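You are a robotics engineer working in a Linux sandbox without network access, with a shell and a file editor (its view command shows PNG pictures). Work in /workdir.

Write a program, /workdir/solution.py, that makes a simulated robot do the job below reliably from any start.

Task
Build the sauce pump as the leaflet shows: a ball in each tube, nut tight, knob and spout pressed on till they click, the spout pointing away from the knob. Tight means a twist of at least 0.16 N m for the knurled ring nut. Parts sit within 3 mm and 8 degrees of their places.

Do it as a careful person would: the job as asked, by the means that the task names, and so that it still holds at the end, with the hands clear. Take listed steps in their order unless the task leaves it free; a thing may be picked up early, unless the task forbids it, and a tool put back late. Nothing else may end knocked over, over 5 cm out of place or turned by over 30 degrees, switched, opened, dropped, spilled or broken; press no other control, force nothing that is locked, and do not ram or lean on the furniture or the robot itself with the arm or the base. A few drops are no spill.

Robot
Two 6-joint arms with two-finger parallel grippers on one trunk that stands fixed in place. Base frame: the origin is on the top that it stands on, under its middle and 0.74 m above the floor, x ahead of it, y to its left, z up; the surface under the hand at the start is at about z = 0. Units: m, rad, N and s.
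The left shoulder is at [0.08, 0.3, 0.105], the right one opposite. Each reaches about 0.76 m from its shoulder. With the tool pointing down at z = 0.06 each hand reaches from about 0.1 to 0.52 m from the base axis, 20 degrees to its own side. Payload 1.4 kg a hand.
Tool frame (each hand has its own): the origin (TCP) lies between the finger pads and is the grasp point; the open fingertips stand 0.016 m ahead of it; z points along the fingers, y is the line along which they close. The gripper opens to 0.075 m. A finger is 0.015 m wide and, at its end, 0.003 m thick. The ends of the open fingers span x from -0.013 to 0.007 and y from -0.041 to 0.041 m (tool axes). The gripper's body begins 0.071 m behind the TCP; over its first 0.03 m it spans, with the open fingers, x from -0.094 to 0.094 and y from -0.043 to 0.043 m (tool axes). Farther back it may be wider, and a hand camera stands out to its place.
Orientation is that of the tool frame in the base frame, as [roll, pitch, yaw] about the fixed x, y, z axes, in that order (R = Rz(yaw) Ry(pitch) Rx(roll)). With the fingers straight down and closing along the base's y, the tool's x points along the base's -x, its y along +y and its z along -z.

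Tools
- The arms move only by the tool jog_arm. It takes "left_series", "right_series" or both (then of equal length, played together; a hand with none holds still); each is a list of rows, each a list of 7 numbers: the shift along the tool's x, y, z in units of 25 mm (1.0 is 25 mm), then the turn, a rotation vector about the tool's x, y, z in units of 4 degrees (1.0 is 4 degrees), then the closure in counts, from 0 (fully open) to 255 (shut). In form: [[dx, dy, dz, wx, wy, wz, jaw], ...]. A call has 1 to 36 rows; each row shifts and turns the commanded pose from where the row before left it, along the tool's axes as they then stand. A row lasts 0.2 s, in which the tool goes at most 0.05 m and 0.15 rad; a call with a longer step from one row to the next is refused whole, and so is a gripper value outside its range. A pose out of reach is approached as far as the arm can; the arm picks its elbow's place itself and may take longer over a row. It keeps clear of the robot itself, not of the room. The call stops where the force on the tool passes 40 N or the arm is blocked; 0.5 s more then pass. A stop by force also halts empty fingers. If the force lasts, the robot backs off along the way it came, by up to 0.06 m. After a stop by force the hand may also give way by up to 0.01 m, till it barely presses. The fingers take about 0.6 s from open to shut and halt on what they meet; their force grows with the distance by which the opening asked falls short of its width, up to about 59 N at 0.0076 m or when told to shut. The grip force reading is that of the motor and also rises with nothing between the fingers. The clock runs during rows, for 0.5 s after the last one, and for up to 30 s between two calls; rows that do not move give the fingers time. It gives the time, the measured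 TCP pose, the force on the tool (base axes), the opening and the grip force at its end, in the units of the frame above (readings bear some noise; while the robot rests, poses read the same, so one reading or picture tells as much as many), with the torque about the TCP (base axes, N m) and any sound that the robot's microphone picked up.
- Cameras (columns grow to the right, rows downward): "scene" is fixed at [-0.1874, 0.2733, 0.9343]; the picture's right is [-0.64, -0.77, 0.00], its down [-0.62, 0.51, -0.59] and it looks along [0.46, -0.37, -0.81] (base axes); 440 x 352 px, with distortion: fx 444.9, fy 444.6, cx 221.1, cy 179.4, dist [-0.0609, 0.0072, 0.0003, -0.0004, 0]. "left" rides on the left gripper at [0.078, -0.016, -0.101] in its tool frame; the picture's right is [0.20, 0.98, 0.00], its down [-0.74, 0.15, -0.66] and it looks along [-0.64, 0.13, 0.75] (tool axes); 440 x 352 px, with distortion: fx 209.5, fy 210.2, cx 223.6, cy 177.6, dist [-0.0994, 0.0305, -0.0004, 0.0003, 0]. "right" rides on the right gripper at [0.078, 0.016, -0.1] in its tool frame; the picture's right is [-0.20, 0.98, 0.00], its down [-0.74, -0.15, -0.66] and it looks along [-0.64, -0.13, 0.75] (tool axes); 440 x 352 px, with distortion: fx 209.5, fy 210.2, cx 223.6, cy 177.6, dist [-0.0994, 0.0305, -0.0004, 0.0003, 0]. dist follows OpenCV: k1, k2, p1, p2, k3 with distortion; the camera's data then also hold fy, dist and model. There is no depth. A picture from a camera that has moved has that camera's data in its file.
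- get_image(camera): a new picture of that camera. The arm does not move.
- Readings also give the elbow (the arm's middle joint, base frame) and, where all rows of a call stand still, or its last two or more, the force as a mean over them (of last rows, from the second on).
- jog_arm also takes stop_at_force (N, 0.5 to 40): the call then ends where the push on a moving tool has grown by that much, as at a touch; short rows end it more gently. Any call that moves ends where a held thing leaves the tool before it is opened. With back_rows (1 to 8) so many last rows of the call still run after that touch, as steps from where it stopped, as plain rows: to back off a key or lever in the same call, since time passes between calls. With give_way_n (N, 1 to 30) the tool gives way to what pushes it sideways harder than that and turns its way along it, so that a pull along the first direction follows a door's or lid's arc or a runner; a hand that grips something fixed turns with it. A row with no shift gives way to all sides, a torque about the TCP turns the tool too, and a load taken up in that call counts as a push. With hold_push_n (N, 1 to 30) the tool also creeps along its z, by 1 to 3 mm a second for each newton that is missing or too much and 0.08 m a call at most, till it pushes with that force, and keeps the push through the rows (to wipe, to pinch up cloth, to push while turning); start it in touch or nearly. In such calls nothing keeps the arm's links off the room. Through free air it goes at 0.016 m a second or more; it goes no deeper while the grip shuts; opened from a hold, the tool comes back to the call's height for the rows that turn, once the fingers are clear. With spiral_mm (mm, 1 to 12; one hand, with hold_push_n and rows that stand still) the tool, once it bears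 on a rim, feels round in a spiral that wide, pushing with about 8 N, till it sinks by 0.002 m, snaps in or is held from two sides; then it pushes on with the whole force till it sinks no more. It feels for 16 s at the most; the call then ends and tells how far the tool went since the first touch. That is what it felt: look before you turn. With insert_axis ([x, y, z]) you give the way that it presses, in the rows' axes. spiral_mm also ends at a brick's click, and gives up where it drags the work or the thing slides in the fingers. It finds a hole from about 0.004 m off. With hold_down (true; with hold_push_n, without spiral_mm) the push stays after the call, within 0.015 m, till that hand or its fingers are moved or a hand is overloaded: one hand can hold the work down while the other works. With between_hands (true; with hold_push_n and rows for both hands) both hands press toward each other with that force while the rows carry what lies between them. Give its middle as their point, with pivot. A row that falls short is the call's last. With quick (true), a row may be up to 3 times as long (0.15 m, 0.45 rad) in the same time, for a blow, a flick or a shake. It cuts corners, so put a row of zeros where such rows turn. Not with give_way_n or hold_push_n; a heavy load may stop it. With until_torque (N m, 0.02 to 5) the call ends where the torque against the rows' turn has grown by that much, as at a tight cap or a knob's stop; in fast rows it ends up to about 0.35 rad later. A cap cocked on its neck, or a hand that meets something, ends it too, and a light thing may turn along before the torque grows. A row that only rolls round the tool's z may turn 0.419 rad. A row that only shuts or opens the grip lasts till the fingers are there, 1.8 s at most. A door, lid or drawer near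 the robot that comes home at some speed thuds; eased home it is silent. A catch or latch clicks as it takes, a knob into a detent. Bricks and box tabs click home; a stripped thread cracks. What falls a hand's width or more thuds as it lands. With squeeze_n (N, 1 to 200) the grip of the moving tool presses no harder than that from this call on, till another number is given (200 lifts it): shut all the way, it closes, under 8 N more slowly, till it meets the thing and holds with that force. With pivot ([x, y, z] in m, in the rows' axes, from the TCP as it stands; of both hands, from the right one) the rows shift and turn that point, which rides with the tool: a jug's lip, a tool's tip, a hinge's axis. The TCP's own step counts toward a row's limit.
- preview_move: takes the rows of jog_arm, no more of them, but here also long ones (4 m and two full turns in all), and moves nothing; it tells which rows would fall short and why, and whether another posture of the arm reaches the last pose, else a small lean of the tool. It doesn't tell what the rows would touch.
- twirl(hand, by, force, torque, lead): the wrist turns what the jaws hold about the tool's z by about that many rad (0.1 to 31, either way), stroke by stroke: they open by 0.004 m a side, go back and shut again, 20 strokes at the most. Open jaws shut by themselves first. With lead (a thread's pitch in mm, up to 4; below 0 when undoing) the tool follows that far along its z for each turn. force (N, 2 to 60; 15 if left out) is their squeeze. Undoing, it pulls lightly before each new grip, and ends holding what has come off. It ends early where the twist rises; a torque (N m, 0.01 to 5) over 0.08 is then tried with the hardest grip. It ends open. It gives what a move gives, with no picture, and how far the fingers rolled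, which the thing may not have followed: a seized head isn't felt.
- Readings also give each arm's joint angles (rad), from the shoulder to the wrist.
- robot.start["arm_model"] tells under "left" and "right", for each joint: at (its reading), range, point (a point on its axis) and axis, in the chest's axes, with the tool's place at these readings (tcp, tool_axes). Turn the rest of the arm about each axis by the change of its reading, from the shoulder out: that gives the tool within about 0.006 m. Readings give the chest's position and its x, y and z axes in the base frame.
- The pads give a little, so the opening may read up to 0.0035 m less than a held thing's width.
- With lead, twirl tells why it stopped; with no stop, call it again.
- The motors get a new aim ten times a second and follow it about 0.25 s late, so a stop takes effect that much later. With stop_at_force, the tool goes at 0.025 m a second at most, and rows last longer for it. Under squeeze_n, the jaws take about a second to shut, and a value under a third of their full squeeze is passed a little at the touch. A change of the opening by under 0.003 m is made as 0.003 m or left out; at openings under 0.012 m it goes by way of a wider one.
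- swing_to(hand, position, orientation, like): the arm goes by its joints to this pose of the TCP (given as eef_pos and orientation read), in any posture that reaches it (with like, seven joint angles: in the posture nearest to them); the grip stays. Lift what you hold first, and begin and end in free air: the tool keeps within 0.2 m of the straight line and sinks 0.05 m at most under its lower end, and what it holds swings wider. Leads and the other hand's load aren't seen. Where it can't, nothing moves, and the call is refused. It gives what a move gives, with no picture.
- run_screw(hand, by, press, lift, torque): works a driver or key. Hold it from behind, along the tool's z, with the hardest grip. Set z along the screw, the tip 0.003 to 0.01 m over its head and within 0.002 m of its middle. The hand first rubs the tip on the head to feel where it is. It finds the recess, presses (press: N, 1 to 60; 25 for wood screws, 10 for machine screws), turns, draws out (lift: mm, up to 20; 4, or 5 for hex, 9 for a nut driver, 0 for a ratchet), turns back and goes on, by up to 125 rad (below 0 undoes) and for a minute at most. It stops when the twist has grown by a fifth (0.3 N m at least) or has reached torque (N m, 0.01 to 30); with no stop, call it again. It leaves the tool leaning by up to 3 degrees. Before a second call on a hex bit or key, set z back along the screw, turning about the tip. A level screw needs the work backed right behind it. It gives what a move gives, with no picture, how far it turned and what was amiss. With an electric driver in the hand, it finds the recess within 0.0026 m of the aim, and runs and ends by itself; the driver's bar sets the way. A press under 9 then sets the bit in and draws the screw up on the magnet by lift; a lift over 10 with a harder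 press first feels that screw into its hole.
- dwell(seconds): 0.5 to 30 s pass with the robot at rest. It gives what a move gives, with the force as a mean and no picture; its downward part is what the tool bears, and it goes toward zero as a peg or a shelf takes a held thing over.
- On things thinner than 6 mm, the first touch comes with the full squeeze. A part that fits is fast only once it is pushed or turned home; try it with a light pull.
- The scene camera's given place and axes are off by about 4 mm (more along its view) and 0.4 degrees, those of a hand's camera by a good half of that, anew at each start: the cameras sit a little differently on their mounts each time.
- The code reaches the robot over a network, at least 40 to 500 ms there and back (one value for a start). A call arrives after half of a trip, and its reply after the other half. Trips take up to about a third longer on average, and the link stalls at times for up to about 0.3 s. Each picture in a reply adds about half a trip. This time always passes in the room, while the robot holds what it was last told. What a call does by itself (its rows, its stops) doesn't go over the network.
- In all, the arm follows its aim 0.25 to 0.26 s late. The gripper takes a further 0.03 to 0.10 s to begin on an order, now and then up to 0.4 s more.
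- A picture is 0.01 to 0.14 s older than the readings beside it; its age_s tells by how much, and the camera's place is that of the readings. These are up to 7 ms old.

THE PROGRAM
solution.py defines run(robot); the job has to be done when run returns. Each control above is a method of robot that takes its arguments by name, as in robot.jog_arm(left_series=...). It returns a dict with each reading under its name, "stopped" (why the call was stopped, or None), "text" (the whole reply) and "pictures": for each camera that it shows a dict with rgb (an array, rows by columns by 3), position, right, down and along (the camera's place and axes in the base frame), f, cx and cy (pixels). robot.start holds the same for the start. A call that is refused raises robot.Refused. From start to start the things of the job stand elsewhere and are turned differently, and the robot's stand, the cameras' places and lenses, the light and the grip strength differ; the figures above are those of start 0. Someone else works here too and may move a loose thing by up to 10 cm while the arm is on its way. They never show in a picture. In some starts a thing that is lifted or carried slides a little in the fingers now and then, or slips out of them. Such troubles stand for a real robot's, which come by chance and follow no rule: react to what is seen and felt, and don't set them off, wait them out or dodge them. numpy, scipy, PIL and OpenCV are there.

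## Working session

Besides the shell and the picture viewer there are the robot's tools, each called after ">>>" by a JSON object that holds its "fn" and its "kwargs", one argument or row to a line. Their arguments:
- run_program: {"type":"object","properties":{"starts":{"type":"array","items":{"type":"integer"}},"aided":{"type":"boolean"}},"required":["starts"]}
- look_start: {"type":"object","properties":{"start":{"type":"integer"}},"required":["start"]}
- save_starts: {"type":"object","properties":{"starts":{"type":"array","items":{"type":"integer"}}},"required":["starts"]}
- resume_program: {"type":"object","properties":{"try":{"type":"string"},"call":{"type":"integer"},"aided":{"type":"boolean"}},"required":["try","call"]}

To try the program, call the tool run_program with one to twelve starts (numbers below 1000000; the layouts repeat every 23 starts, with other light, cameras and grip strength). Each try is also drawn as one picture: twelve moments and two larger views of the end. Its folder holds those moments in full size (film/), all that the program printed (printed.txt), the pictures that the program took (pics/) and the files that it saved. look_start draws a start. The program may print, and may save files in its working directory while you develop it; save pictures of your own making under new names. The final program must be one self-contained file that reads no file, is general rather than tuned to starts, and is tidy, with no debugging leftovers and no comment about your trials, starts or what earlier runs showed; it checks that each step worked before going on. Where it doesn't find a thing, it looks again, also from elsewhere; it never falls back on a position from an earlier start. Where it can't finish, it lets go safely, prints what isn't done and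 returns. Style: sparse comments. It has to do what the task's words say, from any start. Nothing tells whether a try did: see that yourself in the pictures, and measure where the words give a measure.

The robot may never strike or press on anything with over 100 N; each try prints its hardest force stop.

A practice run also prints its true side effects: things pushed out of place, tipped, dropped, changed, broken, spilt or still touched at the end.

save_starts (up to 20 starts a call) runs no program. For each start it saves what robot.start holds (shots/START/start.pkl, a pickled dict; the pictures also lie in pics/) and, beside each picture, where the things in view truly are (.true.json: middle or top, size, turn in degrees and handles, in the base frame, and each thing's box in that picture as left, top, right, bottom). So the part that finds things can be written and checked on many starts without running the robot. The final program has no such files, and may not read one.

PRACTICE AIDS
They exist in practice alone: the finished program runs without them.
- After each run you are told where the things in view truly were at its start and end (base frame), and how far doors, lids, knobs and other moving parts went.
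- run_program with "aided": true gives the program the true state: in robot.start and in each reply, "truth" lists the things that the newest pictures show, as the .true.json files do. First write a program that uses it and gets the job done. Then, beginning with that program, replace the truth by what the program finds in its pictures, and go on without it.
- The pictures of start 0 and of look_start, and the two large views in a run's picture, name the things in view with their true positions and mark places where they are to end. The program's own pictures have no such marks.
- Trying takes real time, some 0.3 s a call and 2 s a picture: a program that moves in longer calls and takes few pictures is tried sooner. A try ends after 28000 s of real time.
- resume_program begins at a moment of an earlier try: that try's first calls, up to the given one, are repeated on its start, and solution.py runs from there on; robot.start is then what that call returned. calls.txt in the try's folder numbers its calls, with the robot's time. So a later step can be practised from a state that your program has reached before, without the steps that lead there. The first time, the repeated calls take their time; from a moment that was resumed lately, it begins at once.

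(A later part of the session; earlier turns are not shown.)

```bash
cd /workdir; wc -l src/*; cat build.sh mk.sh; cat src/40_arm.py
```

```text
   119 src/10_geometry.py
   101 src/20_shapes.py
   137 src/30_parts.py
   269 src/40_arm.py
   270 src/50_view.py
   209 src/60_belief.py
   162 src/70_room.py
   408 src/80_find.py
   525 src/85_hands.py
   389 src/90_job.py
  2589 total
#!/bin/bash
# build.sh [dev files...]: concatenates src into solution.py (and dev/core.py for offline use)
cd /workdir; cat src/*.py > dev/core.py; cat dev/core.py "$@" > solution.py
#!/bin/bash
# mk.sh [run-folder step]: dev build, optionally resuming from a saved state
cd /workdir; if [ -n "$1" ]; then echo "RESUME=('/workdir/runs/$1/state$2.pkl',$2)" > dev/_r.py; grep "STEP $2 " runs/$1/dev.txt; else echo "RESUME=None" > dev/_r.py; fi
./build.sh dev/log.py dev/trace.py dev/_r.py ${MAIN:-dev/p_main.py}
# ---------------------------------------------------------------- the arms

LINKS = np.array([0.02, 0.264, 0.245, 0.06, 0.074, 0.1663, 0.044])
LOW = np.array([-2.583, -1.535, 0.035, -1.535, 0.035, -2.059])
HIGH = np.array([3.019, 2.059, 3.054, 1.535, 3.106, 2.059])
STIFFNESS = np.array([80.0, 80, 80, 10, 10, 10])
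FRICTION = np.array([5, 6, 9, -7, -6.5, 6.5]) / 1000  # as lag in rad; the signs make a shake cancel at the tool
SHAKE = np.geomspace(3.5, 1.5, 7) * (-1) ** np.arange(7)
SWEEP = np.array([0.4, 0.45, 0.4, 0.25, 0.2, 0.1])  # roughly how far the hand goes per rad of each joint
OPEN = 0.075

# How far the true arm may be from its readings. The last two change as it moves.
DOUBTS = dict(zero=[0.01, 0.015, 0.02, 0.06, 0.025, 0.035], flex=[0.002, 0.003, 0.01], play=[0.002] * 3 + [0.005] * 3,
              links=[0.0015] * 7, base=[0.02] * 3 + [0.015] * 3, mount=[0.002] * 3 + [0.003] * 3,
              drift=[0.002] * 3 + [0.003] * 3, slack=[0.001] * 3 + [0.003] * 3)
DOUBT = np.concatenate(list(DOUBTS.values()))
SLOT = {name: slice(end - len(v), end)
        for (name, v), end in zip(DOUBTS.items(), np.cumsum([len(v) for v in DOUBTS.values()]))}

# Sections of a finger from its root to its tip: z, back and front x, thickness, gap to the pad's plane.
FINGER = np.array([[-66, -50, 13, 20, 3], [-55, -41, 7.8, 23.3, 3.5], [-18, -30.5, 7.8, 7.7, 0], [16, -7, 5.2, 2.3, 0]])


def finger_rings(swell):
    rings = capped([np.array([[f + swell, g, z], [f + swell, t + swell, z], [b - swell, min(t, 8) + swell, z],
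                              [b - swell, 0, z]]) + [0, 0, swell] for z, b, f, t, g in FINGER])
    return rings, (rings * [1, -1, 1])[:, ::-1]


def finger_balls():
    balls = []
    for z in (14.5, 11, 7, 3, -1, -6, -11, -17, -24, -32, -41, -51, -60):
        back, front, thick = (np.interp(z, FINGER[:, 0], FINGER[:, k]) for k in (1, 2, 3))
        r = max(thick / 2, 1.5)
        back = min(back, np.interp(z, [-58, -38, -18, 10], [-94, -58, -33, -11]))  # with the web behind the finger
        balls += [(x, r, z, r) for x in np.linspace(back + r, front - r, int((front - back) / (2 * r + 1)) + 1)]
    return np.array(balls) / 1000


FINGER_RINGS, FINGER_BALLS = finger_rings(0), finger_balls()
FINGERS, STOUT_FINGERS = ([Shape([rings]) for rings in finger_rings(swell)] for swell in (0, 1.2))
PALM = Shape([block((-94, -45, -104), (4, 45, -66)), block((-78, -34, -205), (-10, 34, -104)),
              block((4, -32, -125), (94, 32, -88))])
PALM_BALLS = np.array([(x, y, z, 9) for x, y, z in grid(np.linspace(-87, -1, 6), np.linspace(-36, 36, 5), [-77, -95])
                       if z > -80 or abs(y) > 30 or abs(x + 44) > 40]
                      + [(-44, 0, z, 37) for z in (-120, -145, -170)]
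                      + [(x, 0, -118, 12) for x in (5, 25, 45, 65)]) / 1000
LIMB = Shape([block((-36, -36, -30), (36, 36, 290))])


def chain(side, q, links=LINKS):
    """The frames of upper arm, forearm, wrist and tool at the joint angles q."""
    q, L = np.moveaxis(q, -1, 0), np.moveaxis(links, -1, 0)
    upper = shift(0.06, 0.3 * side, 0.105) @ about(2, -side * q[0]) @ shift(L[0]) @ about(1, q[1])
    fore = upper @ shift(z=L[1]) @ about(1, q[2])
    wrist = fore @ shift(-L[3], 0, L[2]) @ about(1, q[3])
    hand = wrist @ shift(z=L[4]) @ about(0, -side * (q[4] - np.pi / 2)) @ about(2, -side * q[5])
    return upper, fore, wrist, hand @ shift(L[6], 0, L[5])


def joints(side, T):
    """The joint angles at which the tool reads T; nan where it is out of reach."""
    w = put(T, np.array([-LINKS[6], 0, -LINKS[5]])) - [0.06, 0.3 * side, 0.105]
    heading = np.arctan2(w[..., 1], w[..., 0])
    M = about(2, -heading) @ T
    pitch = (np.arctan2(M[..., 0, 2], M[..., 2, 2]) + np.pi / 4) % (2 * np.pi) - np.pi / 4
    swing = -np.arcsin(np.clip(M[..., 1, 2], -1, 1))
    roll = yaw(about(0, -swing) @ about(1, -pitch) @ M)
    x, h = size(w[..., :2]) - LINKS[0] - LINKS[4] * np.sin(pitch), w[..., 2] - LINKS[4] * np.cos(pitch)
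    a, b = LINKS[1], np.hypot(LINKS[2], LINKS[3])
    bend = (x * x + h * h - a * a - b * b) / (2 * a * b)
    bend = np.arccos(np.where(abs(bend) < 1, bend, np.nan))
    q2 = np.arctan2(x, h) - np.arctan2(b * np.sin(bend), a + b * np.cos(bend))
    q3 = bend + np.arctan2(LINKS[3], LINKS[2])
    return np.stack([-side * heading, q2, q3, pitch - q2 - q3, np.pi / 2 - side * swing, -side * roll], -1)


def leeway(q):
    """How far the joints are from their stops, a straight elbow, a folded wrist and a wrist over the shoulder."""
    room = np.minimum(q - LOW - [0, 0, 0.45, 0, 0.3, 0], HIGH - q - [0, 0, 0.2, 0, 0.3, 0]).min(-1)
    pitch = np.cumsum(q[..., 1:4], -1)
    out = np.sin(pitch) @ LINKS[[1, 2, 4]] - LINKS[3] * np.cos(pitch[..., 1])
    return np.nan_to_num(np.minimum(room, 6 * (out - 0.015)), nan=-1.0)


def weight_torques(q):
    wrist = 1.5 * np.sin(q[..., 1:4].sum(-1)) * np.sin(q[..., 4])
    fore = q[..., 1] + q[..., 2]
    elbow = wrist + 4.6 * np.sin(fore) - 1.1 * np.cos(fore)
    return np.stack([elbow + 8 * np.sin(q[..., 1]), elbow, wrist], -1)


def seen_pose(picture):
    axes = np.c_[picture["right"], picture["down"], picture["along"]]
    return pose(picture["position"], Rotation.from_matrix(axes).as_matrix())


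class Arm:
    """One arm: its calibration, and a drive that makes up for the friction and softness of its joints."""

    def __init__(self, robot, name):
        self.robot, self.name, self.side = robot, name, 1.0 if name == "left" else -1.0
        self.errors = np.zeros(len(DOUBT))
        self.way, self.bias, self.travelled = np.zeros(6), np.zeros(6), np.zeros(6)
        self.held, self.jaw, self.heard, self.q = None, 0.0, "", None
        self.read(robot.start)
        self.goal = self.aim = self.q
        self.trail, self.mishaps = [], []
        self.aim_known, self.usable, self.parked, self.first_view = False, False, False, None
        self.mount = inv(chain(self.side, self.q)[3]) @ seen_pose(robot.start["pictures"][name])

    def read(self, reply):
        turn = Rotation.from_euler("xyz", reply[self.name + "_orientation"]).as_matrix()
        self.now_at(joints(self.side, pose(reply[self.name + "_eef_pos"], turn)))
        self.width = reply[self.name + "_gripper_width"]
        self.listen(reply)

    def listen(self, reply):
        self.heard += " ".join(line for line in reply["text"].splitlines() if line.startswith("heard"))

    def now_at(self, q):
        if self.q is not None:
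            self.travelled += abs(q - self.q)
            self.way = np.clip(self.way + (q - self.q) / 0.005, -1, 1)
        self.q = q

    def frames(self, q, errors=None, way=0.0):
        e = self.errors if errors is None else errors
        true = q + e[..., SLOT["zero"]] + e[..., SLOT["drift"]] + e[..., SLOT["slack"]] + e[..., SLOT["play"]] * way
        true[..., 1:4] += e[..., SLOT["flex"]] * weight_torques(q)
        foot = shift(0.06, 0.3 * self.side)
        base = nudge(foot, e[..., SLOT["base"]]) @ inv(foot)
        return [base @ T for T in chain(self.side, true, LINKS + e[..., SLOT["links"]])]

    def tool(self, errors=None):
        return self.frames(self.q, errors, self.way)[3]

    def eye(self, errors=None):
        """The camera in the tool frame."""
        return nudge(self.mount, (self.errors if errors is None else errors)[..., SLOT["mount"]])

    def solve(self, T, exact=True, way=0.0):
        """The joint readings at which the tool truly is at T."""
        foot = shift(0.06, 0.3 * self.side)
        rough = foot @ inv(nudge(foot, self.errors[SLOT["base"]]))
        want = joints(self.side, rough @ T)
        q = want - self.errors[SLOT["zero"]]
        for _ in range(2 * exact):
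            q = q + want - joints(self.side, rough @ self.frames(q, way=way)[3])
        return q

    def balls(self, q, opening):
        """Spheres that cover the arm at the joint readings q: centres, radii and how many belong to the fingers."""
        upper, fore, wrist, tool = self.frames(q)
        along = np.linspace(0, 1, 7)[:, None]
        groups = [(tool @ shift(y=opening / 2), FINGER_BALLS), (tool @ shift(y=-opening / 2), FINGER_BALLS * [1, -1, 1, 1]),
                  (tool, np.vstack([PALM_BALLS, [*put(self.mount, -0.009 * UP), 0.021]])),
                  (wrist, np.array([[-0.055, 0, 0.065, 0.046], [0, 0, 0, 0.04], [0, 0, 0.04, 0.036], [0.045, 0, 0.074, 0.04]])),
                  (fore, along * [0, 0, 0.24, -0.008] + [-0.058, 0, -0.01, 0.046]),
                  (upper, along * [0, 0, 0.264, 0] + [0, 0, 0, 0.048])]
        centres = np.concatenate([put(T, b[:, :3]) for T, b in groups], -2)
        return centres, np.concatenate([b[:, 3] for _, b in groups]), 2 * len(FINGER_BALLS)

    def opening(self):
        return OPEN * (1 - self.jaw / 255)

    def load(self):
        return None if self.held is None else put(self.held.T, self.held.kind.hull)

    def fingers(self, shapes=FINGERS):
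        return [(shape, shift(y=sign * self.width / 2)) for shape, sign in zip(shapes, (1, -1))]

    def solids(self):
        upper, fore, _, tool = self.frames(self.q, way=self.way)
        return ([(shape, tool @ T) for shape, T in self.fingers(STOUT_FINGERS)]
                + [(PALM, tool), (LIMB, upper), (LIMB, fore @ shift(-0.055))])

    def effort(self, q, force, point):
        """How far the joints' aims must lead for a force at a point of the tool frame."""
        P = put(chain(self.side, q[..., None, :] + np.vstack([np.zeros(6), np.eye(6) * 1e-5]))[3], point)
        return ((P[..., 1:, :] - P[..., :1, :]) * np.asarray(force)[..., None, :]).sum(-1) / 1e-5 / STIFFNESS

    def sag(self, q):
        if self.held is None:
            return self.bias
        kind = self.held.kind
        return self.bias + self.effort(q, UP * 9.8 * kind.mass, put(self.held.T, kind.shape.middle))

    def synchronise(self):
        """Learns the commanded pose, if it is in doubt, by naming one. That is refused too near the robot itself."""
        if not self.aim_known:
            T = chain(self.side, self.q + self.sag(self.q))[3]
            with contextlib.suppress(self.robot.Refused):
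                self.read(self.robot.swing_to(hand=self.name, position=T[:3, 3].tolist(),
                                              orientation=Rotation.from_matrix(T[:3, :3]).as_euler("xyz").tolist()))
                self.aim, self.goal, self.aim_known = joints(self.side, T), self.q, True

    def send(self, aims, **options):
        aims = np.vstack([self.aim, np.clip(aims, LOW + 0.005, HIGH - 0.005)])
        T = chain(self.side, aims)[3]
        step = gap(T[:-1], T[1:])
        pieces = np.maximum(size(step[:, :3]) / 0.046, size(step[:, 3:]) / 0.14).astype(int) + 1
        aims = np.vstack([aims[:1]] + [np.linspace(a, b, n + 1)[1:] for a, b, n in zip(aims, aims[1:], pieces)])
        T = chain(self.side, aims)[3]
        rows = gap(np.eye(4), inv(T[:-1]) @ T[1:]) / np.repeat([0.025, np.radians(4)], 3)
        rows = np.c_[rows, np.full(len(rows), self.jaw)]
        for first in range(0, len(rows), 36):
            reply = self.robot.jog_arm(**{self.name + "_series": rows[first:first + 36].tolist()}, **options)
            self.read(reply)
            if reply["stopped"] or "out of reach" in reply["text"]:
                self.goal = self.aim = self.q
                self.aim_known = False
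                raise Trouble(f"the {self.name} arm {reply['stopped'] or 'fell short'}")
        self.aim = aims[-1]

    def drive(self, path, lead=0.0, shake=0.0, settle=False):
        """Goes through the joint readings of path, one a row. A shake frees the joints of their friction."""
        path = np.atleast_2d(path)
        if shake:
            extra = np.outer((-1) ** np.arange(len(path)), FRICTION) * shake
        else:
            extra = np.clip(np.diff(path, axis=0, prepend=self.goal[None]) / 0.001, -1, 1) * abs(FRICTION)
        aims = path + self.sag(path) + lead
        end = aims[-1] + np.outer(np.r_[SHAKE, 0] if settle else [0], FRICTION)
        self.goal = path[-1]
        self.trail.append(path)
        self.send(np.vstack([aims + extra, end if settle or shake else aims[-1] + extra[-1]]))
        if settle or shake:
            self.way = self.way / 2
            self.travelled += 0.005

    def line(self, T, step=0.012, start=None):
        """The joint readings that take the tool straight to T."""
        start = self.frames(self.goal)[3] if start is None else start
        x = gap(start, T)
        n = int(max(size(x[:3]), size(x[3:]) * 0.15) / step) + 1
        path = self.solve(nudge(start, np.linspace(0, 1, n + 1)[1:, None] * x))
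        if (leeway(path) < -0.02).any():
            raise Trouble(f"the {self.name} arm does not reach")
        return path

    def reach(self, T, tolerance=0.001, step=0.012):
        """Goes straight to T, in free air, and makes up for what the joints fall short."""
        self.drive(self.line(T, step), settle=True)
        for _ in range(3):
            short = self.solve(T, way=self.way) - self.q
            if size(gap(self.tool(), T)[:3]) < tolerance:
                break
            if size(gap(self.frames(self.q)[3], self.frames(self.q + self.bias + short)[3])[:3]) > 0.02:
                raise Trouble(f"the {self.name} hand meets something")
            self.bias = self.bias + 0.7 * short
            self.drive(self.goal, settle=True)

    def retrace(self):
        """Backs out to where the last long move ended."""
        path, self.trail = np.vstack([self.q] + self.trail)[:0:-1], []
        if len(path):
            away = size((path - self.q) * SWEEP)
            path = path[np.flatnonzero(away < away.min() + 0.004)[-1]:]
            self.bias = self.bias / 2
            self.drive(np.vstack([path[2:-1:2], path[-1]]))
        self.trail = []
        self.synchronise()

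    def set_jaw(self, opening, squeeze=None):
        self.jaw = float(np.clip(255 * (1 - opening / OPEN), 0, 255))
        self.send(np.tile(self.aim, (1 if squeeze is None else 2, 1)), **({"squeeze_n": squeeze} if squeeze else {}))
```

```bash
cd /workdir; cat src/85_hands.py
```

```text
# ---------------------------------------------------------------- handling things

TIPS = np.array([[0.006, 0, 0.016], [-0.009, 0, 0.016], [-0.02, 0, 0]])
FLANKS = np.array([[-0.096, 0, -0.054], [0.097, 0, -0.09]])  # the ends of the fingers' webs, and the camera
HOVER, HOOK = 0.05, 0.012
HOPS = np.array([(0, 0), (0, 0), (2.2, 0), (-2.2, 0), (0, 2), (0, -2), (4.2, 0), (-4.2, 0)]) / 1000
WIGGLES = [(0.0015, 0, 0, 2), (0.0025, 0, 0.1, 3), (0.001, 0.07, 0, 4), (0.003, 0.1, 0.1, 4)]  # radius, tilt, twist, push
TIGHT = 0.36  # N m at the wrist; well over what is asked, since the reading is rough


class Seat:
    """Where a part is to go: poses in the frame of a base thing, each with a cost.

    It comes down from `clear` above them and meets a close fit at `entry`, round the top of `guide` if there is one.
    """

    def __init__(self, base, T, entry, clear=None, cost=0.0, guide=None, tolerance=0.0008):
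        self.tolerance, self.aside = tolerance, np.zeros(2)
        self.base, self.T, self.entry, self.clear, self.guide = base, T, entry, clear or entry, guide
        self.cost = cost + np.zeros(len(T))

    def poses(self):
        return self.T if self.base is None else self.base.T @ self.T


class Grasps:
    """Ways to grip a kind: the tool's poses in its frame, the holds and the costs."""

    def __init__(self, T, holds, cost):
        self.T, self.holds, self.cost = T, holds, cost
        self.widths, self.weak = np.array([hold.width for hold in holds]), np.array([hold.weak for hold in holds], bool)

    @classmethod
    def lying(cls, kind, T, ground):
        """The grasps of a thing at T; ground gives the height of what is under given points."""
        rows = []
        for hold in kind.holds:
            frame = T @ hold.frame
            level = np.arctan2(-frame[2, 1], -frame[2, 0]) if abs(frame[2, 2]) < 0.97 and not hold.flat else 0.0
            a = grid(level + all_round(2 if hold.flat else 24), np.radians(np.arange(-150, 151, 5 if hold.flat else 7.5)))
            G = about(2, a[:, 0]) @ about(1, np.pi + a[:, 1]) @ shift(hold.aside)
            W = frame @ G
            down = np.maximum(-W[:, 2, 2], 0.1)
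            tips = put(W, np.vstack([TIPS + [0, y * (hold.width / 2 + 0.003), 0] for y in (-1, 1)]))
            depth = np.maximum((ground(tips).max(1) + 0.001 - put(W, TIPS)[..., 2].min(1)) / down, hold.deepest)
            depth = np.maximum(depth, (-hold.below - put(G, TIPS)[..., 2].min(1)) / np.maximum(-G[:, 2, 2], 0.3))
            swing = (np.cross(put(T, kind.shape.middle) - frame[:3, 3], UP) * W[:, :3, 1]).sum(1)
            cost = hold.cost + 1.5 * (1 - down) + 4 * abs(W[:, 2, 1]) + 150 * kind.mass * abs(swing) + (depth / 0.012) ** 4
            flanks = put(W @ shift(z=-depth), FLANKS)[..., 2].min(1) - 0.045 * abs(W[:, 2, 1])
            good = (down > 0.45) & (abs(W[:, 2, 1]) < 0.55) & (depth < 0.0135) & (flanks > 0.004)
            rows.append(((hold.frame @ G @ shift(z=-depth))[good], np.full(good.sum(), hold), cost[good]))
        return cls(*(np.concatenate(part) for part in zip(*rows)))


def strain(arm, poses, least=0.05):
    """A cost for the arm's taking all of these poses of the tool, and its joint readings at them."""
    q = np.array([arm.solve(T, exact=False) for T in poses])
    room, fold = leeway(q).min(0), (q[0, ..., 4] - np.pi / 2) ** 2
    cost = 0.06 / np.maximum(room, 0.01) + 0.5 * (fold + fold ** 2) + 0.4 * q[0, ..., 1].clip(0) ** 2
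    cost = cost + 3 * np.maximum(poses[0][..., 2, :3] @ arm.mount[:3, 2] + 0.4, 0)  # a level view tells little
    for mishap in arm.mishaps:
        cost = cost + 1.5 * np.exp(-(size(q[1] - mishap) / 0.5) ** 2)
    return np.where(room > least, cost, np.inf), q


def over(T, height):
    return shift(z=height) @ T


class Planner(Scout):
    """Chooses the arm, the grasp and the place."""

    def pick_costs(self, arm, thing, T, grasps, check=True):
        """The cost of each grasp of the thing if it lay at T, and the opening that it leaves room for."""
        W = T[..., None, :, :] @ grasps.T
        cost, q = strain(arm, [W, W @ shift(z=-HOVER), over(W, 0.03)])
        cost, opening = cost + grasps.cost, np.zeros(cost.shape)
        if check:
            clearance, best = self.obstacles(arm, {thing: T}, parked=True), np.full(len(cost), np.inf)
            for spare, risk in ((0.02, 0), (0.012, 0.7), (0.007, 2)):
                i = np.flatnonzero(np.isfinite(cost) & (best > 0.3 + risk))
                if len(i):
                    exact, wide = arm.solve(W[i]), grasps.widths[i] + spare
                    room = np.minimum(clearance(exact, wide, tips=0.008), clearance((exact + q[1, i]) / 2, wide, tips=0.008))
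                    tight = np.where(room > -0.001, 0.01 / np.maximum(room + 0.002, 0.001) - 0.85 + risk, np.inf)
                    opening[i], best[i] = np.where(tight < best[i], wide, opening[i]), np.minimum(best[i], tight)
            cost = cost + best
        return cost, opening

    def seat_costs(self, arm, thing, seat, grasps, least=0.06):
        """The cost of each pose of a seat with each grasp, and a function that adds to it for want of room."""
        W = seat.poses()[:, None] @ grasps.T
        cost, q = strain(arm, [W, over(W, seat.clear + 0.012)], least)
        cost = cost + seat.cost[:, None] + 1.5 * (1 + W[..., 2, 2]) + np.where(grasps.weak & (seat.base is not None), np.inf, 0)
        clearance = self.obstacles(arm, {thing: None}, parked=True)

        def checked(m, g):
            room = clearance(arm.solve(over(W[m, g], 0.003)), grasps.widths[g] + 0.008, tips=0.008)
            room = np.minimum(room, clearance(q[1, m, g], grasps.widths[g]))
            return np.where(room > 0, cost[m, g] + 0.002 / np.maximum(room, 0.001), np.inf)

        return cost, checked

    def best_place(self, arm, thing, seat, grasps, extra, least=0.06):
        """The cheapest pair of a seat's pose and a grasp that leaves the hand clear: cost and both indices."""
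        cost, checked = self.seat_costs(arm, thing, seat, grasps, least)
        total, best = cost + extra, (np.inf, 0, 0)
        order = np.argsort(total.ravel())[:min(np.isfinite(total).sum(), 1500)]
        for first in range(0, len(order), 60):
            m, g = np.unravel_index(order[first:first + 60], total.shape)
            if total[m[0], g[0]] > best[0] - 0.1:
                break
            value = checked(m, g) + extra[g]
            best = min(best, (value.min(), m[value.argmin()], g[value.argmin()]))
        return best

    def rests_for(self, thing):
        """The rests in which a thing can be set down: the one that it had, and else standing."""
        kind, T = thing.kind, thing.T if thing.hand is None else thing.lay
        if not kind.lathed:
            T = kind.rests[(kind.rests[:, 2, :3] @ T[2, :3]).argmax()]
        rests = [T] if kind is SPOUT else [np.eye(4)] + [T] * bool(T[2, 2] < 0.6)
        return [shift(*-put(T, kind.shape.middle)[:2], -put(T, kind.corners)[:, 2].min()) @ T for T in rests]

    def spare_places(self, thing, T):
        """Free places on the table for a thing in the rest T."""
        spots = RANDOM.uniform([0.16, -0.55, 0], [0.64, 0.45, 0], (1500, 3))
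        M = pose(spots) @ about(2, RANDOM.uniform(0, 2 * np.pi, len(spots))) @ T
        taken = cKDTree(np.vstack([put(t.where(), t.kind.points)[:, :2] for t in self.things if t is not thing]
                                  + [circle(0.1, 0, x, y)[:, :2] for x, y in ((0, 0), (0.06, 0.3), (0.06, -0.3))]))
        P = put(M, thing.kind.corners)
        room = taken.query(P[..., :2], distance_upper_bound=0.07)[0].clip(0, 0.07).min(1)
        room = np.minimum(room, taken.query(spots[:, :2])[0] - 0.7 * size(P - spots[:, None])[..., :2].min(1))
        good = np.flatnonzero((room > 0.02) & self.on_table(P).all(1) & (self.before_wall(spots) > 0.22))[:150]
        return Seat(None, M[good], 0, 0.02, 0.03 / room[good], tolerance=0.002)

    def seating(self, arm, thing, seat, grasps):
        """For each grasp, about the least that it costs to take the thing into its seat."""
        cost, checked = self.seat_costs(arm, thing, seat, grasps)
        least = np.full(len(grasps.T), np.inf)
        for m in np.argsort(cost, 0)[:8]:
            g = np.flatnonzero(cost[m, np.arange(len(m))] < least - 0.5)
            if len(g):
                least[g] = np.minimum(least[g], checked(m[g], g))
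        return least

    def plan(self, thing, seat):
        """The next leg of the cheapest way into the seat: arm, grasp, hold, opening, seat and the index of its pose."""
        arms = [arm for arm in self.arms if arm.usable]
        if thing.hand is None:
            grasps, least = Grasps.lying(thing.kind, thing.T, self.ground), 0.06
            picks = {arm: self.pick_costs(arm, thing, thing.T, grasps) for arm in arms}
        else:
            grasps, least = Grasps(inv(thing.T)[None], [thing.hold], 0), 0.015
            picks = {thing.hand: (np.zeros(1), np.zeros(1))}

        def leg(to):
            places = [(*self.best_place(arm, thing, to, grasps, cost, least), arm) for arm, (cost, _) in picks.items()]
            cost, m, g, arm = min(places, key=lambda place: place[0])
            return cost, arm, grasps.T[g], grasps.holds[g], picks[arm][1][g], to, m

        options = [leg(seat)]
        for rest in self.rests_for(thing) if options[0][0] > (6 if thing.hand is None else 20) else []:
            spare, again = self.spare_places(thing, rest), Grasps.lying(thing.kind, rest, lambda P: 0 * P[..., 2])
            ends, own, tried = {arm: self.seating(arm, thing, seat, again) for arm in arms}, spare.cost + 0.5, set()

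            def onward(T, check):
                costs = [self.pick_costs(arm, thing, T, again, check)[0] + end for arm, end in ends.items()]
                return np.min(costs, (0, -1), initial=40)

            spare.cost = own + onward(spare.T, False)
            for _ in range(6):
                option = leg(spare)
                if option[-1] in tried or not np.isfinite(option[0]):
                    break
                tried.add(option[-1])
                spare.cost[option[-1]] = own[option[-1]] + onward(spare.T[option[-1]], True) - 0.5
            options.append(leg(spare))
        best = min(options, key=lambda option: option[0])
        if not np.isfinite(best[0]):
            thing.missed_in = self.views[-1] if thing.hand is None else None
            raise Trouble(f"no hand can take the {thing.kind.name} to its place")
        return best[1:]

    def best_way(self, thing, W, cost, opening):
        """The best of the ways W for a hand to come to a thing and move it: its cost, the arm and its index."""
        best = np.inf, None, None
        for arm in (each for each in self.arms if each.usable):
            with_it, without = (self.obstacles(arm, moved, parked=True) for moved in ({}, {thing: None}))
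            effort, q = strain(arm, [W, W @ shift(z=-0.025)])
            total = np.where((abs(np.diff(q[0], axis=1)) < 0.5).all((1, 2)), effort.mean(1) + cost, np.inf)
            i = np.argsort(total)[:min(np.isfinite(total).sum(), 400)]
            if len(i):
                near = np.minimum(*(with_it(arm.solve(T), opening) for T in (W[i, 0], W[i, 0] @ shift(z=-0.025))))
                for k, room in list(zip(i[near > 0.002], near[near > 0.002]))[:60]:
                    room = min(room, without(arm.solve(W[k]), opening).min())
                    if room > 0.002 and total[k] + 0.008 / room < best[0]:
                        best = total[k] + 0.008 / room, arm, k
        return best

    def round_grip(self, thing, stand, angle):
        """The best arm, hold and tool's poses in the frame stand, to grip an upright thing and turn it by this angle."""
        options = []
        for hold in thing.kind.turning:
            a = grid(all_round(2 if hold.flat else 48), np.radians(np.arange(-60, 61, 6)),
                     np.radians(np.arange(-24, 25, 8) if hold.flat else [0]))
            G = hold.frame @ about(0, a[:, 2]) @ about(2, a[:, 0]) @ about(1, np.pi + a[:, 1]) @ shift(hold.aside, 0, -hold.deepest)
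            pads = np.vstack([(FINGER_BALLS[:, :3] + [0, hold.width / 2, 0]) * [1, y, 1] for y in (-1, 1)])
            free = (cKDTree(thing.kind.points).query(put(G, pads))[0] - np.tile(FINGER_BALLS[:, 3], 2)).min(1) > -0.0008
            G = about(2, np.linspace(0, angle, int(abs(angle) / 0.13) + 1)) @ G[free, None]
            cost, arm, k = self.best_way(thing, stand @ G, abs(a[free]) @ [0, 3, 5] + hold.cost, hold.width + 0.02)
            options += [(cost, arm, hold, G[k])] if arm else []
        return min(options, key=lambda option: option[0], default=(0, None, None, None))[1:]

    def round_push(self, thing, stand, angle):
        """The best arm and tool's poses in the frame stand, to swing the spout's pipe round with the shut fingers."""
        a = grid(all_round(12), np.radians([15, 30, 45]), all_round(12), [0, 0.6])
        turns = np.linspace(-0.5 * np.sign(angle), angle - 0.25 * np.sign(angle), int(abs(angle) / 0.08) + 5)
        tips = pose(put(about(2, turns), np.array([0.05, 0, 0.056])))
        leans = about(2, a[:, :1] + a[:, 3:] * turns) @ (about(1, np.pi + a[:, 1]) @ about(2, a[:, 2]))[:, None]
        G = tips @ leans @ shift(z=-0.016)
        _, arm, k = self.best_way(thing, stand @ G, 3 * a[:, 1], 0.0)
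        return arm, G[k]

    def lid_cost(self, lid, T):
        """How hard the lid would be to grip if it lay at T."""
        grasps = Grasps.lying(lid.kind, T, self.ground)
        cost = min(self.pick_costs(arm, lid, T, grasps)[0].min(initial=10) for arm in self.arms if arm.usable)
        return cost + 20 * max(size(abs(T[:2, 3]) - [0.06, 0.3]) - 0.55, 0)

    def way_to_drag(self, lid):
        """The best arm and tool's poses, just above the lid, to hook the shut fingertips into a hole and drag it."""
        a = grid(LID_HOLES, [-0.3, 0.3], [-0.3, -0.15, 0, 0.15, 0.3], np.radians(np.arange(27, 58, 5)), all_round(12))
        holes = put(lid.T, a[:, :1] * [1, 0, 0]) - [0.003, 0, 0]
        headings = about(2, np.arctan2(holes[:, 1] - a[:, 1], holes[:, 0] - 0.06) + a[:, 2])
        leans = headings @ about(1, np.pi - a[:, 3]) @ about(2, a[:, 4])
        lowest = put(leans, TIPS)[np.arange(len(a)), put(leans, TIPS)[..., 2].argmin(1)]
        starts = pose(holes - lowest + HOOK * UP) @ leans
        taken = cKDTree(np.vstack([put(t.T, t.kind.points)[:, :2] for t in self.things if t is not lid]))
        crock, options = self.all_of(CROCK)[0].T[:3, 3], []
        for move in np.vstack([circle(far, 0)[::2] for far in (0.04, 0.07, 0.1)]):
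            steps = pose(np.linspace(0, 1, 15)[:, None] * move)
            end = steps[-1] @ lid.T
            if move[0] < 0 and taken.query(put(steps[7::7] @ lid.T, lid.kind.hull)[..., :2])[0].min() > 0.015:
                options.append((self.lid_cost(lid, end) - 15 * min(abs(end[1, 3] - crock[1]), 0.2), move, steps))
        for _, move, steps in sorted(options, key=lambda option: option[0]):
            W = steps @ starts[:, None]
            _, arm, k = self.best_way(lid, W, 2 * a[:, 3] - 20 * (holes - lid.T[:3, 3]) @ unit(move), 0.0)
            if arm:
                return arm, W[k]
        raise Trouble("the lid is out of reach")


class Hands(Planner):
    """Picks things up and puts them into their seats."""

    def __init__(self, robot):
        super().__init__(robot)
        self.intent = None  # the arm and the posture that the latest move to some work was meant for

    def sight(self, arm, thing):
        """Makes sure that a thing is where it is thought to be, give or take a little."""
        there, view, turns = self.look(arm, thing), self.views[-1], thing.kind is not BALL
        if thing.hand is not None:
            spans = [0.004, 0, 0.004, 0.03 * turns, 0.15 * turns, 0.05 * turns]
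            there = self.refit(view, [thing], spans, thing.contact, 0.13, 0.011) or there
            return there is False and turns and self.find_swung(view, thing) or there
        return thing in self.built and self.follow_pump() or there

    def find_swung(self, view, thing):
        """Finds a held thing again that has swung far round between the pads."""
        before, pads = thing.T, shift(*thing.contact)
        for angle in (0.3, -0.3, 0.55, -0.55, 0.8, -0.8, 1.05, -1.05):
            thing.T = pads @ about(1, angle) @ inv(pads) @ before
            if self.refit(view, [thing], [0.005, 0, 0.005, 0.1, 0.15, 0.1], thing.contact, 0.2, 0.015):
                return True
        thing.T = before
        return False

    def follow_pump(self):
        """Tells whether the newest view shows that the crock has been pushed, and keeps up with it."""
        pushed = self.refit(self.views[-1], self.pump(), [0.007, 0.007, 0, 0, 0, 0.12], margin=0.05)
        if pushed:
            self.built[0].missed_in = None
        return pushed

    def unsettle(self):
        """Allows for the crock having been pushed a little, with all that is in it."""
        self.loosen(self.pump(), [0.001, 0.001, 0, 0, 0, 0.015])
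        for thing in self.pump()[1:]:
            self.loosen([thing], [0.0004, 0.0004, 0.0002, 0.004, 0.004, 0.006 * (not thing.kind.lathed)])
        for thing in self.pump()[2:]:
            for x in LID_HOLES if thing.kind is LID else [0]:
                self.tie(thing, put(thing.T, np.array([x, 0, 0])), self.built[1])

    def tie(self, thing, P, body, play=0.0012):
        """Makes use of the point P of a thing being on the axis of one of the body's tubes."""
        x, _, z = put(inv(body.T), P)
        Q = put(body.T, np.array([BIG_TUBE if x < 0 else SMALL_TUBE, 0, z]))
        A = lever(P - thing.T[:3, 3]) @ self.slopes(thing) - lever(Q - body.T[:3, 3]) @ self.slopes(body)
        self.update(A[:2], np.eye(2) / play ** 2, (Q - P)[:2] / play ** 2)

    def watch(self, place):
        """Stops the work if a thing is missing that may now be in the way at this place."""
        for thing in self.things:
            if thing.missed_in and size((thing.T[:3, 3] - place)[:2]) < 0.25:
                raise Trouble(f"the {thing.kind.name} has moved")

    def go_to(self, arm, T):
        self.park(self.other(arm))
        self.intent = arm, arm.solve(T)
        self.travel(arm, self.intent[1])

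    def come_over(self, arm, thing, T, opening):
        arm.jaw, planned = 255 * (1 - opening / OPEN), thing.T
        self.go_to(arm, T)
        if not self.sight(arm, thing) and thing not in self.built:
            thing.miss(self.views[-1])
        self.watch(planned[:3, 3])
        if size(gap(planned, thing.T)[:3]) > 0.008:
            raise Trouble(f"the {thing.kind.name} is not quite where it was")

    def pick(self, arm, thing, G, hold, opening):
        self.come_over(arm, thing, thing.T @ G @ shift(z=-HOVER), opening)
        if self.obstacles(arm)(arm.solve(thing.T @ G)[None], opening, tips=0.008)[0] < -0.002:
            raise Trouble(f"there is no room to grip the {thing.kind.name}")
        self.touch_up(arm, thing, lambda: thing.T @ G @ shift(z=-0.022), 0.002)
        self.touch_up(arm, thing, lambda: thing.T @ G, 0.0013)
        posts = np.vstack([put(t.T, t.kind.points) for t in self.built]) - thing.T[:3, 3]
        self.grip(arm, thing, G, hold)
        for board in self.all_of(BOARD):
            self.loosen([board], np.multiply(resting(0.001, 0.006), size(board.T[:3, 3] - thing.lay[:3, 3]) < 0.17))
        arm.trail = []
        arm.drive(arm.line(over(arm.frames(arm.goal)[3], posts[size(posts[:, :2]) < 0.015, 2].max(initial=0.02) + 0.01), 0.008))
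        arm.trail = []
        self.check_hold(arm)

    def touch_up(self, arm, thing, goal, tolerance):
        """Goes to a pose near the thing, till a look from there agrees."""
        for _ in range(3):
            arm.reach(goal(), tolerance)
            if thing.hand is None:
                self.look(arm, thing)
                thing.missed_in = None
            else:
                self.check_hold(arm)
            self.watch(arm.tool()[:3, 3])
            if size(gap(arm.tool(), goal())[:3]) < 1.4 * tolerance:
                break

    def grip(self, arm, thing, G, hold):
        tool = arm.tool()
        arm.set_jaw(0, thing.kind.squeeze)
        if abs(arm.width - hold.width + 0.0015) > 0.004:
            self.release(arm, hold.width + 0.02)
            thing.missed_in = self.views[-1]
            raise Trouble(f"the fingers missed the {thing.kind.name}")
        meant = inv(G) @ hold.frame
        T = nudge(meant, gap(meant, inv(tool) @ thing.T @ hold.frame) * [1, 0, 1, 0, 1, 0]) @ inv(hold.frame)
        thing.lay, thing.hand, thing.hold, thing.contact, arm.held = thing.T, arm, hold, meant[:3, 3], thing
        droop = 0.01 + 0.3 * thing.kind.mass * (thing not in self.built)
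        spans = [0.0012, 0.0003, 0.0012] + [0 if thing.kind is BALL else turn for turn in (droop, droop + 0.02, droop)]
        self.reset(thing, T, spans, thing.contact)

    def has_hold(self, arm):
        return arm.width > max(arm.held.hold.width - 0.007, 0.0006)

    def check_hold(self, arm):
        if not self.has_hold(arm):
            raise Trouble(f"the {arm.held.kind.name} has slipped out")
        self.sight(arm, arm.held)

    def release(self, arm, opening):
        thing = arm.held
        if thing is not None:
            T, thing.hand, arm.held = thing.where(), None, None
            self.reset(thing, T, np.repeat([0.002, 0.03 * (thing.kind is not BALL)], 3))
            arm.bias = arm.bias / 2
        arm.set_jaw(opening)

    def withdraw(self, arm, far=HOVER):
        """Backs the open hand off along its fingers, as far as the arm can."""
        start = arm.frames(arm.goal)[3]
        path = arm.solve(start @ shift(z=-np.arange(0.01, far + 0.005, 0.01)))
        path = path[np.cumprod(leeway(path) > 0) > 0]
        if len(path):
            arm.drive(path)
        arm.trail = []

    def aligned(self, arm, seat, index, height):
        """The tool's pose that has the held thing so high over its seat."""
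        thing, T = arm.held, seat.poses()[index]
        if seat.guide is not None:
            top = put(seat.guide.T, 2 * seat.guide.kind.shape.middle)
            T = shift(*(top - T[:3, 3])[:2] * np.clip(height / seat.entry, 0, 1)) @ T
        return shift(*seat.aside, height) @ T @ inv(thing.T)

    def check_seat(self, arm, seat, index):
        """Looks at the held thing and at what it goes into. Tells whether the view shows that it is there."""
        self.check_hold(arm)
        planned = seat.poses()[index]
        if seat.base is not None and self.follow_pump() and size(gap(planned, seat.poses()[index])[:3]) > 0.012:
            raise Trouble("the crock is not quite where it was")
        self.watch(planned[:3, 3])
        return seat.base is None or self.share(self.views[-1], self.pump())[0] > 0.22

    def lower(self, arm, seat, index):
        """Brings the held thing over its seat, feels it into the fit and lets it down."""
        seat.aside, crock = np.zeros(2), self.built[0]
        for last in (False, True):
            self.go_to(arm, self.aligned(arm, seat, index, seat.clear + 0.012))
            if self.check_seat(arm, seat, index) or last:
                break
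            self.look_over(crock, crock.T)
            self.follow_pump()
            self.watch(crock.T[:3, 3])
        if seat.clear > seat.entry + 0.01:
            self.touch_up(arm, arm.held, lambda: self.aligned(arm, seat, index, seat.clear + 0.006), 0.002)
        for hop in HOPS:
            seat.aside = about(2, yaw(arm.tool()))[:2, :2] @ hop
            self.touch_up(arm, arm.held, lambda: self.aligned(arm, seat, index, seat.entry + 0.005), seat.tolerance)
            if self.sink(arm, seat, index, max(seat.entry - 0.007, 0), 0.003) and self.sink(arm, seat, index, 0, 0.006):
                return
            arm.drive(arm.line(self.aligned(arm, seat, index, seat.entry + 0.008), 0.005), shake=1.0)
            self.unsettle()
            self.check_seat(arm, seat, index)
        raise Trouble(f"the {arm.held.kind.name} does not go in")

    def height(self, arm, seat, index):
        return arm.held.where()[2, 3] - seat.poses()[index][2, 3]

    def sink(self, arm, seat, index, to, slack):
        """Lets the held thing down to a height over its seat, and wiggles it where it catches."""
        for wiggle in WIGGLES + [None]:
            left = self.height(arm, seat, index)
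            while left > to + 0.001:
                heights = np.linspace(left, max(to, left - 0.016), 7)[1:]
                arm.drive(arm.solve(np.array([self.aligned(arm, seat, index, h) for h in heights])), shake=1.5)
                left = self.height(arm, seat, index)
                if heights[-1] == to or left > heights[-1] + 0.007:
                    break
            if left < to + slack or (not seat.entry and left < 0.006):
                return True
            if wiggle and seat.entry:
                self.wiggle(arm, self.aligned(arm, seat, index, left - 0.001), *wiggle)
        return False

    def wiggle(self, arm, T, radius, tilt, twist, push):
        """Circles, rocks and twists the held thing about its foot under a light push, till it drops."""
        foot, height = shift(*put(T @ arm.held.T, 0.006 * UP)), arm.held.where()[2, 3]
        a, swell = np.linspace(0, 3 * np.pi, 18), np.sin(np.linspace(0.3, np.pi, 18)) ** 0.5
        ring, small = swell * [np.cos(a), np.sin(a)], min((0.06 / arm.held.kind.shape.radius) ** 2, 1)
        x = np.c_[radius * ring.T, 0 * a, small * tilt * ring.T, small * twist * swell * np.sin(a * 4 / 3)]
        path = arm.solve(nudge(foot, x) @ inv(foot) @ T)
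        for part in np.array_split(path[leeway(path) > -0.03], 2):
            if len(part) and arm.held.where()[2, 3] > height - 0.007:
                arm.drive(part, arm.effort(part, -push * UP, arm.held.T[:3, 3]), shake=1.5)

    def bring(self, thing, seat):
        """Takes a thing to its seat, by way of the table if it needs another grip, and keeps hold of it there."""
        for _ in range(8):
            arm, G, hold, opening, to, index = self.plan(thing, seat)
            if thing.hand is None:
                self.pick(arm, thing, G, hold, opening)
                continue
            self.lower(arm, to, index)
            if to is seat:
                return arm, index
            self.leave(arm)
            self.watch(thing.T[:3, 3])
        raise Trouble(f"the {thing.kind.name} does not come into a good grip")

    def put_down(self, arm):
        thing = arm.held
        grasp = Grasps(inv(thing.T)[None], [thing.hold], 0)
        for fall, rest in itertools.product((0, 0.004, 0.008, 0.015), self.rests_for(thing)[::-1]):
            spare = self.spare_places(thing, over(rest, fall))
            cost, index, _ = self.best_place(arm, thing, spare, grasp, np.zeros(1), 0.015)
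            if np.isfinite(cost):
                self.lower(arm, spare, index)
                return self.leave(arm)
        raise Trouble(f"there is no room for the {thing.kind.name}")

    def leave(self, arm):
        """Lets go of a thing that has been set on the table."""
        thing = arm.held
        self.release(arm, thing.hold.width + 0.02)
        self.withdraw(arm)
        self.rest(thing, over(thing.T, -put(thing.T, thing.kind.corners)[:, 2].min()), 0.003)
        if not self.sight(arm, thing):
            thing.miss(self.views[-1])

    def swivel(self, arm, angle):
        """Turns the held thing about its upright axis."""
        axis, turns = shift(*arm.held.where()[:3, 3]), np.linspace(0, angle, int(abs(angle) / 0.07) + 2)[1:]
        path = arm.solve(axis @ about(2, turns) @ inv(axis) @ arm.frames(arm.goal)[3])
        if (leeway(path) < -0.02).any():
            raise Trouble(f"the {arm.name} arm does not reach")
        arm.drive(path, shake=1.0)

    def stroke(self, arm, path, twist):
        """Turns along the path, pressing lightly, till the twist is high. Tells whether it was, and how far it got."""
        lead, done, width = arm.effort(path, -5 * UP, np.zeros(3)), 0, arm.width
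        while done < len(path) - 1 and twist <= TIGHT and arm.width > width - 0.002:
            part = slice(done + 1, done + (2 if twist > 0.18 else 4))
            arm.drive(path[part], lead[part])
            done += len(path[part])
            twist = STIFFNESS[5] * (-arm.side * (arm.aim - lead[done] - arm.q)[5] - FRICTION[5])
        arm.drive(arm.q)
        return twist > TIGHT, done

    def clicked(self):
        return any(sound in arm.heard for arm in self.arms for sound in ("snap", "click"))

    def press(self, arm):
        """Pushes the held thing straight down, ever harder, till it clicks."""
        start, point, force = arm.frames(arm.goal)[3], arm.held.T[:3, 3], 0
        while force < 38 and not self.clicked():
            force += 3
            path = arm.solve(over(start, np.full(4, put(arm.tool(), point)[2] - put(start, point)[2])))
            arm.drive(path, arm.effort(path, -force * UP, point), shake=1.0)
        path = np.linspace(arm.goal, arm.solve(over(start, -0.002)), 6)
        arm.drive(path, arm.effort(path, np.outer(np.linspace(-force, 0, 6), UP), point))
```

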